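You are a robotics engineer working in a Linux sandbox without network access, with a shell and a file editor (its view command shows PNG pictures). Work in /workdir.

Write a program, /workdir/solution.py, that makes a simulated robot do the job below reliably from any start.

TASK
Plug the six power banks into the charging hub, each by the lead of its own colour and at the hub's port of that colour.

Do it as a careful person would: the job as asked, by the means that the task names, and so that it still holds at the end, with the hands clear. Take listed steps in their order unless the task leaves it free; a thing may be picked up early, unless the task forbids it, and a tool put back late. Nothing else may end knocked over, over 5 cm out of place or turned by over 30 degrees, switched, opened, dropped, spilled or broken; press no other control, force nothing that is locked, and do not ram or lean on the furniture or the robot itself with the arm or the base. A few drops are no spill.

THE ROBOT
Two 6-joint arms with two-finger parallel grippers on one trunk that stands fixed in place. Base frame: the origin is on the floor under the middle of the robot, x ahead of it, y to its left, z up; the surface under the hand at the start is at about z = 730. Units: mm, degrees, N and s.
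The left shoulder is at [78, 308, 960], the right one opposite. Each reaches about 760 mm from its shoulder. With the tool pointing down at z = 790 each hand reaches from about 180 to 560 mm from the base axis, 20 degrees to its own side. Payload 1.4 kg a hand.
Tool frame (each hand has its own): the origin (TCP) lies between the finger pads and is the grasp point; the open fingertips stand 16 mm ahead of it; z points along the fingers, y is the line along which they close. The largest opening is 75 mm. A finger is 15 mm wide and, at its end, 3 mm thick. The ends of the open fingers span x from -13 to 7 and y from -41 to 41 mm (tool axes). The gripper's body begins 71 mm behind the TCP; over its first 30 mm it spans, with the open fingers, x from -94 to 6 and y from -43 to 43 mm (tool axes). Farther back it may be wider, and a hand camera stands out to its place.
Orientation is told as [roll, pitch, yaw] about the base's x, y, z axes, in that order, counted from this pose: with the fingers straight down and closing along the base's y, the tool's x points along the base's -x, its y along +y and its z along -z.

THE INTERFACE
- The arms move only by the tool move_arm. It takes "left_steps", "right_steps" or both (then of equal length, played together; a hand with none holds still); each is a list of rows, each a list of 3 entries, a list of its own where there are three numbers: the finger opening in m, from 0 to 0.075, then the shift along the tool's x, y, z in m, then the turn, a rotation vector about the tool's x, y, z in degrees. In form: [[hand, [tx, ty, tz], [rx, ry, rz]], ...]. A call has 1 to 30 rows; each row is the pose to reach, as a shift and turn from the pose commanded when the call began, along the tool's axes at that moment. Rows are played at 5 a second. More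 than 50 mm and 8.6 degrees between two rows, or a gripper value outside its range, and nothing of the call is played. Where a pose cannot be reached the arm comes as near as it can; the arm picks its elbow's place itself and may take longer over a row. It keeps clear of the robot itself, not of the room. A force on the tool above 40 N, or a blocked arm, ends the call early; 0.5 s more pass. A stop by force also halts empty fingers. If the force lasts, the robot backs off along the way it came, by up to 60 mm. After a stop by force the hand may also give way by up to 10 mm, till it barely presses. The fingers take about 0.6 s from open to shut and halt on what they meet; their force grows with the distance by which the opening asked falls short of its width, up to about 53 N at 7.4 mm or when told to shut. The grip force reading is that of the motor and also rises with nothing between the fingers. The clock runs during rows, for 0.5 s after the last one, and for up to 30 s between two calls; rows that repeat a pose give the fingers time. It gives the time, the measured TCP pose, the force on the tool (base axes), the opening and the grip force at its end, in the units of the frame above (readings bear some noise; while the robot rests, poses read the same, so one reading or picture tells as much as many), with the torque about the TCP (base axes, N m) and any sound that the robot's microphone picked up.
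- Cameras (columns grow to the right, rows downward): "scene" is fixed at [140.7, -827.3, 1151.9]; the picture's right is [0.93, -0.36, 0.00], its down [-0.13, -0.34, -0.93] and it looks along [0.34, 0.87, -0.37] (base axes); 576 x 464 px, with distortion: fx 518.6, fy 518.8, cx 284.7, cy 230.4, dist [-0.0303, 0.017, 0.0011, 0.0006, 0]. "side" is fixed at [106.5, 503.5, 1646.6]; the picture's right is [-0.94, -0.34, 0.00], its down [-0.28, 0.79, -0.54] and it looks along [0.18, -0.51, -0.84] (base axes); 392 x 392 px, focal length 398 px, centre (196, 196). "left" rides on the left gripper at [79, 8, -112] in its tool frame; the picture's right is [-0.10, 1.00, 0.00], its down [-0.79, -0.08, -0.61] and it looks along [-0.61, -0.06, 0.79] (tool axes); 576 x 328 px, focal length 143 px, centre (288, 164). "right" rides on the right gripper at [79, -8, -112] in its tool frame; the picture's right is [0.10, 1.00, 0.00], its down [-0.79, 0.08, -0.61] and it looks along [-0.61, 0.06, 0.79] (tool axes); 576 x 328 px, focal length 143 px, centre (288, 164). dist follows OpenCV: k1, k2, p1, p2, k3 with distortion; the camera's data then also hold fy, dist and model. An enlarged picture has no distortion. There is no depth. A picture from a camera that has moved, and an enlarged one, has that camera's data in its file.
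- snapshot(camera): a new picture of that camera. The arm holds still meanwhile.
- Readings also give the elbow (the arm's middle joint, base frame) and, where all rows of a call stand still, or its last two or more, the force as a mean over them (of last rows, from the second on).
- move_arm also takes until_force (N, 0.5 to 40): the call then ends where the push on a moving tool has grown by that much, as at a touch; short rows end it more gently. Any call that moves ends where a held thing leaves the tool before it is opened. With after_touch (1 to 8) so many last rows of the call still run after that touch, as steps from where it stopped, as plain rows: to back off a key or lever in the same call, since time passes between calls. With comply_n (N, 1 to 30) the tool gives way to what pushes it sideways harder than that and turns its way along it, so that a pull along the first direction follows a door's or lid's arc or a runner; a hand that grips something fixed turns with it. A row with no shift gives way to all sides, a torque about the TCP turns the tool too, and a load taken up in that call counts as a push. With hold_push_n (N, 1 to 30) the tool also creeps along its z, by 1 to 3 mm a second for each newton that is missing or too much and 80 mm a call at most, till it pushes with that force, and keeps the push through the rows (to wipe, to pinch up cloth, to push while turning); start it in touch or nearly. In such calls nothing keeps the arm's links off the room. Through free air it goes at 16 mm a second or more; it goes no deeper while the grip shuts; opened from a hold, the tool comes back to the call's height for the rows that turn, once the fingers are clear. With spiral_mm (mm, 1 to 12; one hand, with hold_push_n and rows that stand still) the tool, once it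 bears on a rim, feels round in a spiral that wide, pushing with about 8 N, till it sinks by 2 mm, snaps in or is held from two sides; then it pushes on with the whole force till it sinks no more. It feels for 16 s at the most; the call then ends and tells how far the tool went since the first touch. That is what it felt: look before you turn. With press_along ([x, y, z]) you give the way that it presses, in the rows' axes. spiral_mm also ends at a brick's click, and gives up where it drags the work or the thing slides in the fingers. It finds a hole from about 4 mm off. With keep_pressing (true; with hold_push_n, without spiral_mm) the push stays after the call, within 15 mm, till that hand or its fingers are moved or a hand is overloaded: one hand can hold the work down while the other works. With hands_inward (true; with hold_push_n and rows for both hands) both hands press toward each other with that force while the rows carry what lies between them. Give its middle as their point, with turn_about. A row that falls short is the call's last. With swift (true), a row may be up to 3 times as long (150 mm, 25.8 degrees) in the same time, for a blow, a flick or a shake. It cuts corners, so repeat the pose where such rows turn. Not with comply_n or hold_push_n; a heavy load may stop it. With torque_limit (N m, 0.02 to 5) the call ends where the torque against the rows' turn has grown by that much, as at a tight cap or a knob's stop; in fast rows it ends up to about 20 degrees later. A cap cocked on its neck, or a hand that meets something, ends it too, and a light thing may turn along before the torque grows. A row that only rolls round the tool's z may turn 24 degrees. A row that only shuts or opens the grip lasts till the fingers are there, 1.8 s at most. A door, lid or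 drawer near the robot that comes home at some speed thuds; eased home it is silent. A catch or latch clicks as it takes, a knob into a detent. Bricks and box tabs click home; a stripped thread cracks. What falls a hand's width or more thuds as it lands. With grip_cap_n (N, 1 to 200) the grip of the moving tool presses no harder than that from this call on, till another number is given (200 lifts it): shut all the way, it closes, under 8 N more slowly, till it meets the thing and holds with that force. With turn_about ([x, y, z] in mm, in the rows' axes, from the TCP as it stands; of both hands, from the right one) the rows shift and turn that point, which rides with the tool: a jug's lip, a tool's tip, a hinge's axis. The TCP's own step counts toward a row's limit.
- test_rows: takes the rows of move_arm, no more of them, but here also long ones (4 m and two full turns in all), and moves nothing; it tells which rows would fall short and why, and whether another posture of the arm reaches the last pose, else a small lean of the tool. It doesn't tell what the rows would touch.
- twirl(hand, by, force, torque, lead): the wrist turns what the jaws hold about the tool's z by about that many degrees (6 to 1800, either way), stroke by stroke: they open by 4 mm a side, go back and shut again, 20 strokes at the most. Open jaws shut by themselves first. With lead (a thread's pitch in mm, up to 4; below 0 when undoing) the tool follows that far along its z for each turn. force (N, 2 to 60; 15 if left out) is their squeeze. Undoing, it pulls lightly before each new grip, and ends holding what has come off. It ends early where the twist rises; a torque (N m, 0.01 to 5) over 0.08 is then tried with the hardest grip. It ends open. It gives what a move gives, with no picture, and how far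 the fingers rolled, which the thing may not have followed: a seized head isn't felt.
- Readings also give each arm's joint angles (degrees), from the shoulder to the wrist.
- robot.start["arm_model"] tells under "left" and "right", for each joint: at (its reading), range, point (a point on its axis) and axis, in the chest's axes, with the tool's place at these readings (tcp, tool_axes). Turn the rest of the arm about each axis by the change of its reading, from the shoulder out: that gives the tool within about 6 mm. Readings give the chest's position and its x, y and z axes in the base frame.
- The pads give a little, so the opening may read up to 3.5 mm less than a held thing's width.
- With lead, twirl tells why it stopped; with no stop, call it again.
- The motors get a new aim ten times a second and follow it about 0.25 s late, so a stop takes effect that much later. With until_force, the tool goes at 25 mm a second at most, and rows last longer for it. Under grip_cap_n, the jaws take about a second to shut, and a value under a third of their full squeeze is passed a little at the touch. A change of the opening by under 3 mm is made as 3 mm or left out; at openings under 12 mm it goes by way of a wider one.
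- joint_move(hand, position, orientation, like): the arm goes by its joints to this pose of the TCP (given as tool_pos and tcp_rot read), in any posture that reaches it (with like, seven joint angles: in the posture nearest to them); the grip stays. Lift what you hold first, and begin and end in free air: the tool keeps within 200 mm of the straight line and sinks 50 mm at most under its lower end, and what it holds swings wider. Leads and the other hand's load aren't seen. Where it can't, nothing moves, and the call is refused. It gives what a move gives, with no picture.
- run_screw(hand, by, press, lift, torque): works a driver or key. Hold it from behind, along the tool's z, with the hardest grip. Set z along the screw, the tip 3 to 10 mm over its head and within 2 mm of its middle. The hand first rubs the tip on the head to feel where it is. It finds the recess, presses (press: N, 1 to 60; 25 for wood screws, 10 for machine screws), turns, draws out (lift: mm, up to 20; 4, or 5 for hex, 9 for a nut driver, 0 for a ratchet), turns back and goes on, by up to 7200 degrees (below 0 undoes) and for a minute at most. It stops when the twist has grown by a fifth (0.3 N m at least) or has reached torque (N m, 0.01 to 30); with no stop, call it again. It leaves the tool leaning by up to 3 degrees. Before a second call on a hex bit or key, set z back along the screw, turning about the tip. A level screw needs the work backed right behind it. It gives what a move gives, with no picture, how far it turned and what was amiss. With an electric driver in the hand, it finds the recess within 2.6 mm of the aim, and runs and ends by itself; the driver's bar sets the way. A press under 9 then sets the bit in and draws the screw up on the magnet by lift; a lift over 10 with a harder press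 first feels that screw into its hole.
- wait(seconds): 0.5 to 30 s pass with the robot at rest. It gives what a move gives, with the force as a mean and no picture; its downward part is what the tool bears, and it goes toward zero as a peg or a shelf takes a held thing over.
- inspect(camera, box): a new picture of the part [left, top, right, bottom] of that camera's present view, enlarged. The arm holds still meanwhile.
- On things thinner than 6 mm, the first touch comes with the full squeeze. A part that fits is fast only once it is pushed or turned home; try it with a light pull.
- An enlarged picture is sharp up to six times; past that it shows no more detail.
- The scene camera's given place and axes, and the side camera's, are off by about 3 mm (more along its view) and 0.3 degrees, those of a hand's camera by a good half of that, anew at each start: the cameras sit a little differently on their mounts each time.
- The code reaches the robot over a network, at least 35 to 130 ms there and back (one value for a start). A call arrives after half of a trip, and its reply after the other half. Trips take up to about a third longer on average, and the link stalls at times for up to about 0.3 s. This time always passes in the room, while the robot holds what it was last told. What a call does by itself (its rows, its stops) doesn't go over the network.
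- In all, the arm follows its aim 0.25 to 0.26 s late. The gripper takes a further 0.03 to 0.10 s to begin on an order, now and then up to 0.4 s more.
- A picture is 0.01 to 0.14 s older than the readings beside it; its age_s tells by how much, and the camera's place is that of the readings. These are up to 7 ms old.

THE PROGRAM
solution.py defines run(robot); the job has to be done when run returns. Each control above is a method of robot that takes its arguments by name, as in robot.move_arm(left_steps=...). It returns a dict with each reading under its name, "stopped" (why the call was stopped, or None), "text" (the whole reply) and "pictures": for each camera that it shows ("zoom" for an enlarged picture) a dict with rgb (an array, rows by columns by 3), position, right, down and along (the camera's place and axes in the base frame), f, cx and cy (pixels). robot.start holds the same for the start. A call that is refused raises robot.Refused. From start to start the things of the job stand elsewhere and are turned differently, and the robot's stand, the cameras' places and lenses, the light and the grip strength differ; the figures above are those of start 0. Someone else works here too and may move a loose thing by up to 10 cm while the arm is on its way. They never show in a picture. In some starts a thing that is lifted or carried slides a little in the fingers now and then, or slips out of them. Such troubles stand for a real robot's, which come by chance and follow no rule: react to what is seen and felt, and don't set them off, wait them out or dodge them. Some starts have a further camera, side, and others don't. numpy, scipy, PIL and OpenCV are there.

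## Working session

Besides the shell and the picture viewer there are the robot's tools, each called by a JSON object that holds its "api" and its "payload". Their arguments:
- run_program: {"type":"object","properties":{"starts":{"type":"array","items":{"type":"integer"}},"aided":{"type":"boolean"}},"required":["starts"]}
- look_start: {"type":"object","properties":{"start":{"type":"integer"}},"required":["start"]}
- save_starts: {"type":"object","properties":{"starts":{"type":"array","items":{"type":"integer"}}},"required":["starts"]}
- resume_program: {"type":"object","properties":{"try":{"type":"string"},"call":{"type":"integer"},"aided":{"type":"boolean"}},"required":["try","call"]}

Start 0 reads:
t: 0.0
left_tool_pos: [286.9, 425.9, 967.9]
left_tcp_rot: [0.6, -0.1, 0.2]
left_ft_force: [-0.4, -0.4, -0.6]
left_wrist_torque: [0.03, 0.0, 0.03]
left_finger_gap: 75.0
left_finger_force: 0.1
left_joint angles: [-24.7, 5.5, 0.0, 101.5, 72.6, 90.5, -24.5]
left_elbow: [101.0, 319.1, 1222.9]
right_tool_pos: [349.6, -183.6, 968.6]
right_tcp_rot: [0.5, -0.2, 0.0]
right_ft_force: [-0.4, 0.3, 0.1]
right_wrist_torque: [-0.02, 0.01, 0.0]
right_finger_gap: 75.0
right_finger_force: 0.0
right_joint angles: [19.1, 17.6, 0.0, 86.8, 75.3, 89.6, 19.1]
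right_elbow: [153.9, -267.0, 1212.1]
chest position: [0.0, 0.1, 960.0]
chest axes: [[1.0, 0.0, 0.0], [0.0, 1.0, 0.0], [0.0, 0.0, 1.0]]
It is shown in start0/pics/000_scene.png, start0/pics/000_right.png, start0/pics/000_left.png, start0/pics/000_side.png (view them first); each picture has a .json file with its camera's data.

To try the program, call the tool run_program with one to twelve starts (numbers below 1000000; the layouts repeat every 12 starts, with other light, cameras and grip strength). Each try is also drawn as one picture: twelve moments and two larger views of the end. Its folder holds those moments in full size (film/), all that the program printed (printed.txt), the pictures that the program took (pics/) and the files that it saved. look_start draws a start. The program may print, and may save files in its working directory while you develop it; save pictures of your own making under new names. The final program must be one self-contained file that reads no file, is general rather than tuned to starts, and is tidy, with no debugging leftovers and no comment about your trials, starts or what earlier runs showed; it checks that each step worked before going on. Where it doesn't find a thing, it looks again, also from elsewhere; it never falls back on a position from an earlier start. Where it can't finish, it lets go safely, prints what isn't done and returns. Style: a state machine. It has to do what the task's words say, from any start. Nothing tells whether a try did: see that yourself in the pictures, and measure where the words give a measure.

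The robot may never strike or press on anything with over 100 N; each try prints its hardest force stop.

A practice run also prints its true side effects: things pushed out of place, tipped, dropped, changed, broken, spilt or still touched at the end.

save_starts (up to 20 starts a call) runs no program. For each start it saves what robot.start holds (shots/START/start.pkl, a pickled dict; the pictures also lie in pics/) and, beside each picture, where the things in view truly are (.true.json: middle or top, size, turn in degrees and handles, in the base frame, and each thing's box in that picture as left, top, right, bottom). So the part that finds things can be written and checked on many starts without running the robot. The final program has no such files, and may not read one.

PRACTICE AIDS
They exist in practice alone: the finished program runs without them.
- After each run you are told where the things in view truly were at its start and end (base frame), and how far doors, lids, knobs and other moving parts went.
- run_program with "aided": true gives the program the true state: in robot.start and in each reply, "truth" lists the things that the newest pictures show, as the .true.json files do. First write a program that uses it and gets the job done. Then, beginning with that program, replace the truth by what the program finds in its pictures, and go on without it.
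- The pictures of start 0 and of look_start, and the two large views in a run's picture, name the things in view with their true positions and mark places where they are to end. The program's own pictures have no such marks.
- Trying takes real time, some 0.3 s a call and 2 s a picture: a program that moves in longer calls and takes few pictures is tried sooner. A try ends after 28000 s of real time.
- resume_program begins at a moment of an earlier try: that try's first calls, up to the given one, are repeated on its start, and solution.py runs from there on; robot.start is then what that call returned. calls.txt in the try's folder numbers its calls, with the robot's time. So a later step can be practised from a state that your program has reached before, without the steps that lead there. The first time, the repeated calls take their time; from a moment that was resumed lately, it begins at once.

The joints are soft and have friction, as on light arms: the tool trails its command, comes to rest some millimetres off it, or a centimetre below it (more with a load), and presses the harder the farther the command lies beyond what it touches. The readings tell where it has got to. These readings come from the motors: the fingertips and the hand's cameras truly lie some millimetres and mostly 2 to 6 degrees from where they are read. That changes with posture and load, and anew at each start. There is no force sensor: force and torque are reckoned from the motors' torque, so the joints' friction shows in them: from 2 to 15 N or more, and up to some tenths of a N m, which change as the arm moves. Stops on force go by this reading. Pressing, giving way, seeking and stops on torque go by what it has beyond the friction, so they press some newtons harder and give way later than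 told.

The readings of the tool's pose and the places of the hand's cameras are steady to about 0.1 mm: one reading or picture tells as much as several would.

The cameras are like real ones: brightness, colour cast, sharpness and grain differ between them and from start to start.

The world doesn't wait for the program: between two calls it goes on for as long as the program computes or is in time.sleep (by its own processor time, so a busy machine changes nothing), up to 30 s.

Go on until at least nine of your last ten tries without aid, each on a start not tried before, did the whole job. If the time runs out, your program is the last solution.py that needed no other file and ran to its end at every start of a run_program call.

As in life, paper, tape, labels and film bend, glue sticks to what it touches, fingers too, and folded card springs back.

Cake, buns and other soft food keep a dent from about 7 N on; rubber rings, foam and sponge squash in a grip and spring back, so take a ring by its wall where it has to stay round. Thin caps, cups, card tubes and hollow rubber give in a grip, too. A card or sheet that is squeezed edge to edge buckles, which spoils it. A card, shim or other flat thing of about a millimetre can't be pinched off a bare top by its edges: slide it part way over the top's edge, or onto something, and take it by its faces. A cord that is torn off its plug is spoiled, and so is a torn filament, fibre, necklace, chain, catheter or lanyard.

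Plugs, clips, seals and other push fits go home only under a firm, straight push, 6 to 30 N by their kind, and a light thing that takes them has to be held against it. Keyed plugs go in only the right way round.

```bash
cd /workdir; ls -laR . | head -60; nproc; free -g; python3 -c "import numpy, scipy, cv2, PIL; print(numpy.__version__, scipy.__version__, cv2.__version__, PIL.__version__)"; python3 --version
```

```text
.:
total 16
drwxr-xr-x  4 agent agent 4096 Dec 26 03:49 .
drwxr-xr-x 22 root  root  4096 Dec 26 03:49 ..
drwxr-xr-x  2 agent agent 4096 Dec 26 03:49 pics
drwxr-xr-x  3 agent agent 4096 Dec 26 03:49 start0

./pics:
total 8
drwxr-xr-x 2 agent agent 4096 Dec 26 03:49 .
drwxr-xr-x 4 agent agent 4096 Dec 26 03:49 ..

./start0:
total 12
drwxr-xr-x 3 agent agent 4096 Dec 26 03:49 .
drwxr-xr-x 4 agent agent 4096 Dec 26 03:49 ..
drwxr-xr-x 2 agent agent 4096 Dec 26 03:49 pics

./start0/pics:
total 1196
drwxr-xr-x 2 agent agent   4096 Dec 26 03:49 .
drwxr-xr-x 3 agent agent   4096 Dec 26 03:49 ..
-rw-r--r-- 1 agent agent    196 Jan  1  1970 000_left.json
-rw-r--r-- 1 agent agent 265590 Jan  1  1970 000_left.png
-rw-r--r-- 1 agent agent    195 Jan  1  1970 000_right.json
-rw-r--r-- 1 agent agent 297657 Jan  1  1970 000_right.png
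-rw-r--r-- 1 agent agent    273 Jan  1  1970 000_scene.json
-rw-r--r-- 1 agent agent 387205 Jan  1  1970 000_scene.png
-rw-r--r-- 1 agent agent    196 Jan  1  1970 000_side.json
-rw-r--r-- 1 agent agent 242558 Jan  1  1970 000_side.png
2
               total        used        free      shared  buff/cache   available
Mem:               3           0           3           0           0           3
Swap:              0           0           0
2.3.5 1.16.1 4.12.0 12.3.0
Python 3.13.15
```

View /workdir/start0/pics/000_scene.png

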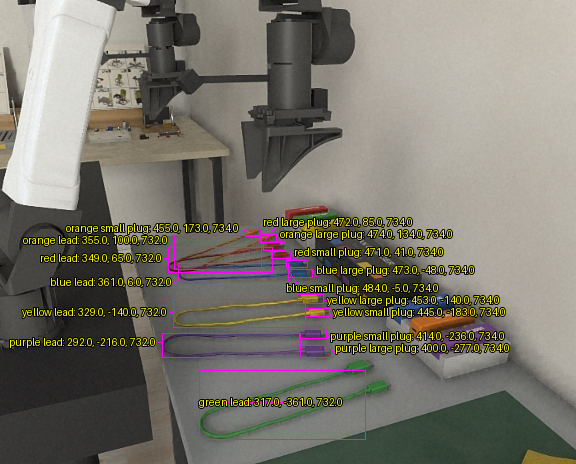

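View /workdir/start0/pics/000_right.png

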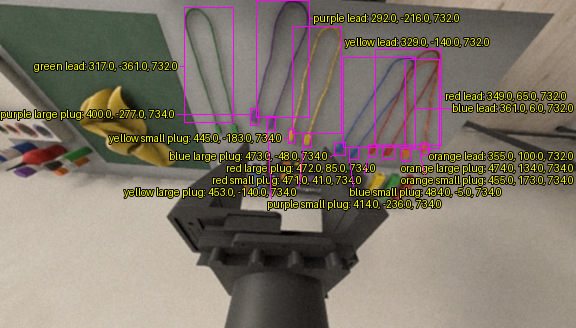

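View /workdir/start0/pics/000_left.png

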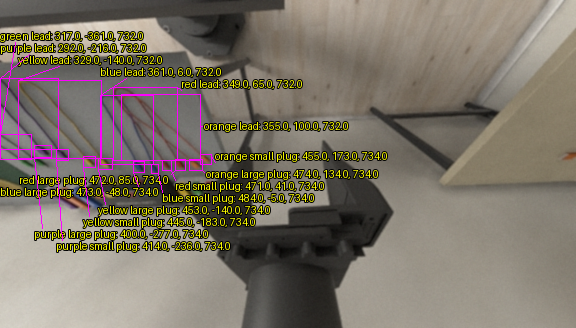

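View /workdir/start0/pics/000_side.png

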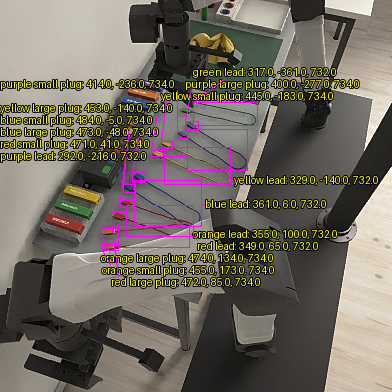

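{"api": "save_starts", "payload": {"starts": [0,1,2,3,4,5,6,7,8,9,10,11]}}

```text
shots/0: start.pkl, pics/000_scene.true.json, pics/000_right.true.json, pics/000_left.true.json, pics/000_side.true.json
shots/1: start.pkl, pics/000_scene.true.json, pics/000_right.true.json, pics/000_left.true.json, pics/000_side.true.json
shots/2: start.pkl, pics/000_scene.true.json, pics/000_right.true.json, pics/000_left.true.json, pics/000_side.true.json
shots/3: start.pkl, pics/000_scene.true.json, pics/000_right.true.json, pics/000_left.true.json, pics/000_side.true.json
shots/4: start.pkl, pics/000_scene.true.json, pics/000_right.true.json, pics/000_left.true.json, pics/000_side.true.json
shots/5: start.pkl, pics/000_scene.true.json, pics/000_right.true.json, pics/000_left.true.json, pics/000_side.true.json
shots/6: start.pkl, pics/000_scene.true.json, pics/000_right.true.json, pics/000_left.true.json, pics/000_side.true.json
shots/7: start.pkl, pics/000_scene.true.json, pics/000_right.true.json, pics/000_left.true.json, pics/000_side.true.json
shots/8: start.pkl, pics/000_scene.true.json, pics/000_right.true.json, pics/000_left.true.json, pics/000_side.true.json
shots/9: start.pkl, pics/000_scene.true.json, pics/000_right.true.json, pics/000_left.true.json, pics/000_side.true.json
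shots/10: start.pkl, pics/000_scene.true.json, pics/000_right.true.json, pics/000_left.true.json, pics/000_side.true.json
shots/11: start.pkl, pics/000_scene.true.json, pics/000_right.true.json, pics/000_left.true.json, pics/000_side.true.json
```

```bash
cd /workdir; cat start0/pics/*.json; ls -R shots | head -40
```

```text
{"position": [207.7, 431.7, 1080.4], "right": [0.0926, 0.9957, 0.0086], "down": [0.7863, -0.0784, 0.6129], "along": [0.611, -0.0501, -0.7901], "f": 143.0, "cx": 288.0, "cy": 164.0, "age_s": 0.022}{"position": [270.8, -191.9, 1080.1], "right": [-0.0977, 0.9952, 0.006], "down": [0.7849, 0.0733, 0.6154], "along": [0.612, 0.0648, -0.7882], "f": 143.0, "cx": 288.0, "cy": 164.0, "age_s": 0.024}{"position": [140.7, -827.3, 1151.9], "right": [0.9326, -0.3609, 0.0], "down": [-0.1329, -0.3434, -0.9297], "along": [0.3355, 0.8671, -0.3682], "f": 518.6, "cx": 284.7, "cy": 230.4, "fy": 518.8, "dist": [-0.0303, 0.017, 0.0011, 0.0006, 0], "model": "radial", "age_s": 0.05}{"position": [106.5, 503.5, 1646.6], "right": [-0.9419, -0.3359, 0.0], "down": [-0.2834, 0.7946, -0.537], "along": [0.1804, -0.5058, -0.8436], "f": 398.4, "cx": 196.0, "cy": 196.0, "age_s": 0.021}shots:
0
1
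10
11
2
3
4
5
6
7
8
9

shots/0:
pics
start.pkl

shots/0/pics:
000_left.json
000_left.png
000_left.true.json
000_right.json
000_right.png
000_right.true.json
000_scene.json
000_scene.png
000_scene.true.json
000_side.json
000_side.png
000_side.true.json

shots/1:
pics
start.pkl

shots/1/pics:
000_left.json
000_left.png
000_left.true.json
```

```bash
cd /workdir; cat shots/0/pics/000_side.true.json; echo; python3 -c "
import pickle
s=pickle.load(open('shots/0/start.pkl','rb'))
for k,v in s.items():
    if k=='pictures':
        for c,p in v.items(): print(c,{a:(b if a!='rgb' else b.shape) for a,b in p.items()})
    else: print(k,':',v)
"
```

```text
{"time_s": 0.0, "things": [{"name": "orange lead", "centre": [355.0, 100.0, 732.0], "corners": [[271.0, 80.0, 732.0], [286.0, 47.0, 732.0], [457.0, 125.0, 735.0], [439.0, 166.0, 734.0]], "top_z": 735.0, "box": [118, 223, 189, 247]}, {"name": "orange large plug", "centre": [474.0, 134.0, 734.0], "size": [16.0, 9.0, 43.0], "yaw": -64.0, "tilt": 90, "foot_top_z": [730.0, 739.0], "box": [101, 228, 118, 235]}, {"name": "orange small plug", "centre": [455.0, 173.0, 734.0], "size": [12.0, 8.0, 38.0], "yaw": -64.0, "tilt": 90, "foot_top_z": [730.0, 738.0], "box": [102, 244, 118, 250]}, {"name": "red lead", "centre": [349.0, 65.0, 732.0], "corners": [[262.0, 81.0, 732.0], [261.0, 50.0, 732.0], [453.0, 42.0, 734.0], [452.0, 86.0, 734.0]], "top_z": 734.0, "box": [126, 205, 193, 236]}, {"name": "red large plug", "centre": [472.0, 85.0, 734.0], "size": [16.0, 9.0, 43.0], "yaw": -91.0, "tilt": 90, "foot_top_z": [730.0, 739.0], "box": [111, 212, 126, 221]}, {"name": "red small plug", "centre": [471.0, 41.0, 734.0], "size": [12.0, 8.0, 38.0], "yaw": -91.0, "tilt": 90, "foot_top_z": [730.0, 738.0], "box": [120, 200, 133, 207]}, {"name": "blue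 lead", "centre": [361.0, 6.0, 732.0], "corners": [[272.0, 10.0, 732.0], [454.0, -43.0, 734.0], [467.0, -1.0, 734.0], [280.0, 45.0, 732.0]], "top_z": 734.0, "box": [134, 180, 201, 226]}, {"name": "blue large plug", "centre": [473.0, -48.0, 734.0], "size": [16.0, 9.0, 43.0], "yaw": -105.0, "tilt": 90, "foot_top_z": [730.0, 739.0], "box": [132, 172, 145, 182]}, {"name": "blue small plug", "centre": [484.0, -5.0, 734.0], "size": [12.0, 8.0, 38.0], "yaw": -105.0, "tilt": 90, "foot_top_z": [730.0, 738.0], "box": [123, 184, 135, 192]}, {"name": "yellow lead", "centre": [329.0, -140.0, 732.0], "corners": [[237.0, -139.0, 732.0], [428.0, -180.0, 734.0], [434.0, -136.0, 734.0], [243.0, -109.0, 732.0]], "top_z": 734.0, "box": [164, 147, 230, 184]}, {"name": "yellow large plug", "centre": [453.0, -140.0, 734.0], "size": [16.0, 9.0, 43.0], "yaw": -100.0, "tilt": 90, "foot_top_z": [730.0, 739.0], "box": [151, 150, 164, 159]}, {"name": "yellow small plug", "centre": [445.0, -183.0, 734.0], "size": [12.0, 8.0, 38.0], "yaw": -100.0, "tilt": 90, "foot_top_z": [730.0, 738.0], "box": [161, 141, 172, 148]}, {"name": "purple lead", "centre": [292.0, -216.0, 732.0], "corners": [[207.0, -205.0, 732.0], [382.0, -271.0, 734.0], [398.0, -230.0, 734.0], [219.0, -171.0, 732.0]], "top_z": 734.0, "box": [187, 129, 247, 170]}, {"name": "purple large plug", "centre": [400.0, -277.0, 734.0], "size": [16.0, 9.0, 43.0], "yaw": -109.0, "tilt": 90, "foot_top_z": [730.0, 739.0], "box": [185, 121, 198, 130]}, {"name": "purple small plug", "centre": [414.0, -236.0, 734.0], "size": [12.0, 8.0, 38.0], "yaw": -109.0, "tilt": 90, "foot_top_z": [730.0, 738.0], "box": [177, 131, 187, 138]}, {"name": "green lead", "centre": [317.0, -361.0, 732.0], "corners": [[226.0, -349.0, 732.0], [231.0, -383.0, 732.0], [423.0, -377.0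, 734.0], [419.0, -333.0, 734.0]], "top_z": 734.0, "box": [193, 102, 257, 125]}]}
stopped : None
text : t: 0.0
left_tool_pos: [286.9, 425.9, 967.9]
left_tcp_rot: [0.6, -0.1, 0.2]
left_ft_force: [-0.4, -0.4, -0.6]
left_wrist_torque: [0.03, 0.0, 0.03]
left_finger_gap: 75.0
left_finger_force: 0.1
left_joint angles: [-24.7, 5.5, 0.0, 101.5, 72.6, 90.5, -24.5]
left_elbow: [101.0, 319.1, 1222.9]
right_tool_pos: [349.6, -183.6, 968.6]
right_tcp_rot: [0.5, -0.2, 0.0]
right_ft_force: [-0.4, 0.3, 0.1]
right_wrist_torque: [-0.02, 0.01, 0.0]
right_finger_gap: 75.0
right_finger_force: 0.0
right_joint angles: [19.1, 17.6, 0.0, 86.8, 75.3, 89.6, 19.1]
right_elbow: [153.9, -267.0, 1212.1]
chest position: [0.0, 0.1, 960.0]
chest axes: [[1.0, 0.0, 0.0], [0.0, 1.0, 0.0], [0.0, 0.0, 1.0]]
t : 0.0
left_tool_pos : [286.9, 425.9, 967.9]
left_tcp_rot : [0.6, -0.1, 0.2]
left_ft_force : [-0.4, -0.4, -0.6]
left_wrist_torque : [0.03, 0.0, 0.03]
left_finger_gap : 75.0
left_finger_force : 0.1
left_joint angles : [-24.7, 5.5, 0.0, 101.5, 72.6, 90.5, -24.5]
left_elbow : [101.0, 319.1, 1222.9]
right_tool_pos : [349.6, -183.6, 968.6]
right_tcp_rot : [0.5, -0.2, 0.0]
right_ft_force : [-0.4, 0.3, 0.1]
right_wrist_torque : [-0.02, 0.01, 0.0]
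right_finger_gap : 75.0
right_finger_force : 0.0
right_joint angles : [19.1, 17.6, 0.0, 86.8, 75.3, 89.6, 19.1]
right_elbow : [153.9, -267.0, 1212.1]
chest position : [0.0, 0.1, 960.0]
chest axes : [[1.0, 0.0, 0.0], [0.0, 1.0, 0.0], [0.0, 0.0, 1.0]]
scene {'position': array([ 140.7, -827.3, 1151.9]), 'right': array([ 0.9326, -0.3609,  0.    ]), 'down': array([-0.1329, -0.3434, -0.9297]), 'along': array([ 0.3355,  0.8671, -0.3682]), 'f': 518.6, 'cx': 284.7, 'cy': 230.4, 'fy': 518.8, 'dist': array([-0.0303,  0.017 ,  0.0011,  0.0006,  0.    ]), 'model': 'radial', 'age_s': 0.05, 'rgb': (464, 576, 3)}
right {'position': array([ 270.8, -191.9, 1080.1]), 'right': array([-0.0977,  0.9952,  0.006 ]), 'down': array([0.7849, 0.0733, 0.6154]), 'along': array([ 0.612 ,  0.0648, -0.7882]), 'f': 143.0, 'cx': 288.0, 'cy': 164.0, 'age_s': 0.024, 'rgb': (328, 576, 3)}
left {'position': array([ 207.7,  431.7, 1080.4]), 'right': array([0.0926, 0.9957, 0.0086]), 'down': array([ 0.7863, -0.0784,  0.6129]), 'along': array([ 0.611 , -0.0501, -0.7901]), 'f': 143.0, 'cx': 288.0, 'cy': 164.0, 'age_s': 0.022, 'rgb': (328, 576, 3)}
side {'position': array([ 106.5,  503.5, 1646.6]), 'right': array([-0.9419, -0.3359,  0.    ]), 'down': array([-0.2834,  0.7946, -0.537 ]), 'along': array([ 0.1804, -0.5058, -0.8436]), 'f': 398.4, 'cx': 196.0, 'cy': 196.0, 'age_s': 0.021, 'rgb': (392, 392, 3)}
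arm_model : {'left': {'at': [-24.71, 5.54, 0.0, 101.53, 72.64, 90.5, -24.48], 'range': [[-148.0, 173.0], [-88.0, 118.0], [0.0, 0.0], [2.0, 175.0], [-88.0, 88.0], [2.0, 178.0], [-118.0, 118.0]], 'point': [[60.0, 300.0, -40.9], [78.2, 308.3, 0.0], [78.2, 308.3, 0.0], [101.3, 319.0, 262.8], [330.1, 424.3, 248.2], [366.3, 440.9, 174.4], [330.4, 424.8, 138.9]], 'axis': [[0.0, 0.0, -1.0], [-0.418, 0.9084, 0.0], [0.0, 0.0, 0.0], [-0.418, 0.9084, 0.0], [-0.418, 0.9084, 0.0], [0.9084, 0.418, 0.0052], [-0.001, -0.0101, 0.9999]], 'slides': [False, False, False, False, False, False, False], 'tcp': [286.6, 425.9, 7.9], 'tool_axes': [[-1.0, -0.0041, -0.0011], [-0.0041, 0.9999, 0.0101], [0.001, 0.0101, -0.9999]]}, 'right': {'at': [19.05, 17.58, 0.0, 86.8, 75.3, 89.62, 19.1], 'range': [[-148.0, 173.0], [-88.0, 118.0], [0.0, 0.0], [2.0, 175.0], [-88.0, 88.0], [2.0, 178.0], [-118.0, 118.0]], 'point': [[60.0, -300.0, -40.9], [78.9, -293.4, 0.0], [78.9, -293.4, 0.0], [154.3, -267.4, 251.7], [392.7, -185.1, 248.9], [430.4, -172.1, 175.2], [393.2, -184.7, 139.7]], 'axis': [[0.0, 0.0, 1.0], [-0.3264, 0.9452, 0.0], [0.0, 0.0, 0.0], [-0.3264, 0.9452, 0.0], [-0.3264, 0.9452, 0.0], [-0.9452, -0.3264, -0.0056], [0.0031, 0.008, -1.0]], 'slides': [False, False, False, False, False, False, False], 'tcp': [349.6, -183.6, 8.5], 'tool_axes': [[-1.0, 0.0007, -0.0031], [0.0007, 1.0, 0.008], [0.0031, 0.008, -1.0]]}}
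```

```bash
cd /workdir; mkdir -p v; python3 -c "
from PIL import Image
for cam,(w,h) in dict(side=(392,392),scene=(576,464)).items():
    W=Image.new('RGB',(w*4,h*3))
    for i in range(12):
        W.paste(Image.open(f'shots/{i}/pics/000_{cam}.png'),((i%4)*w,(i//4)*h))
    W.save(f'v/all_{cam}.png')
Image.open('shots/0/pics/000_side.png').resize((1176,1176),Image.LANCZOS).save('v/a.png')
"
```

```text
(no output)
```

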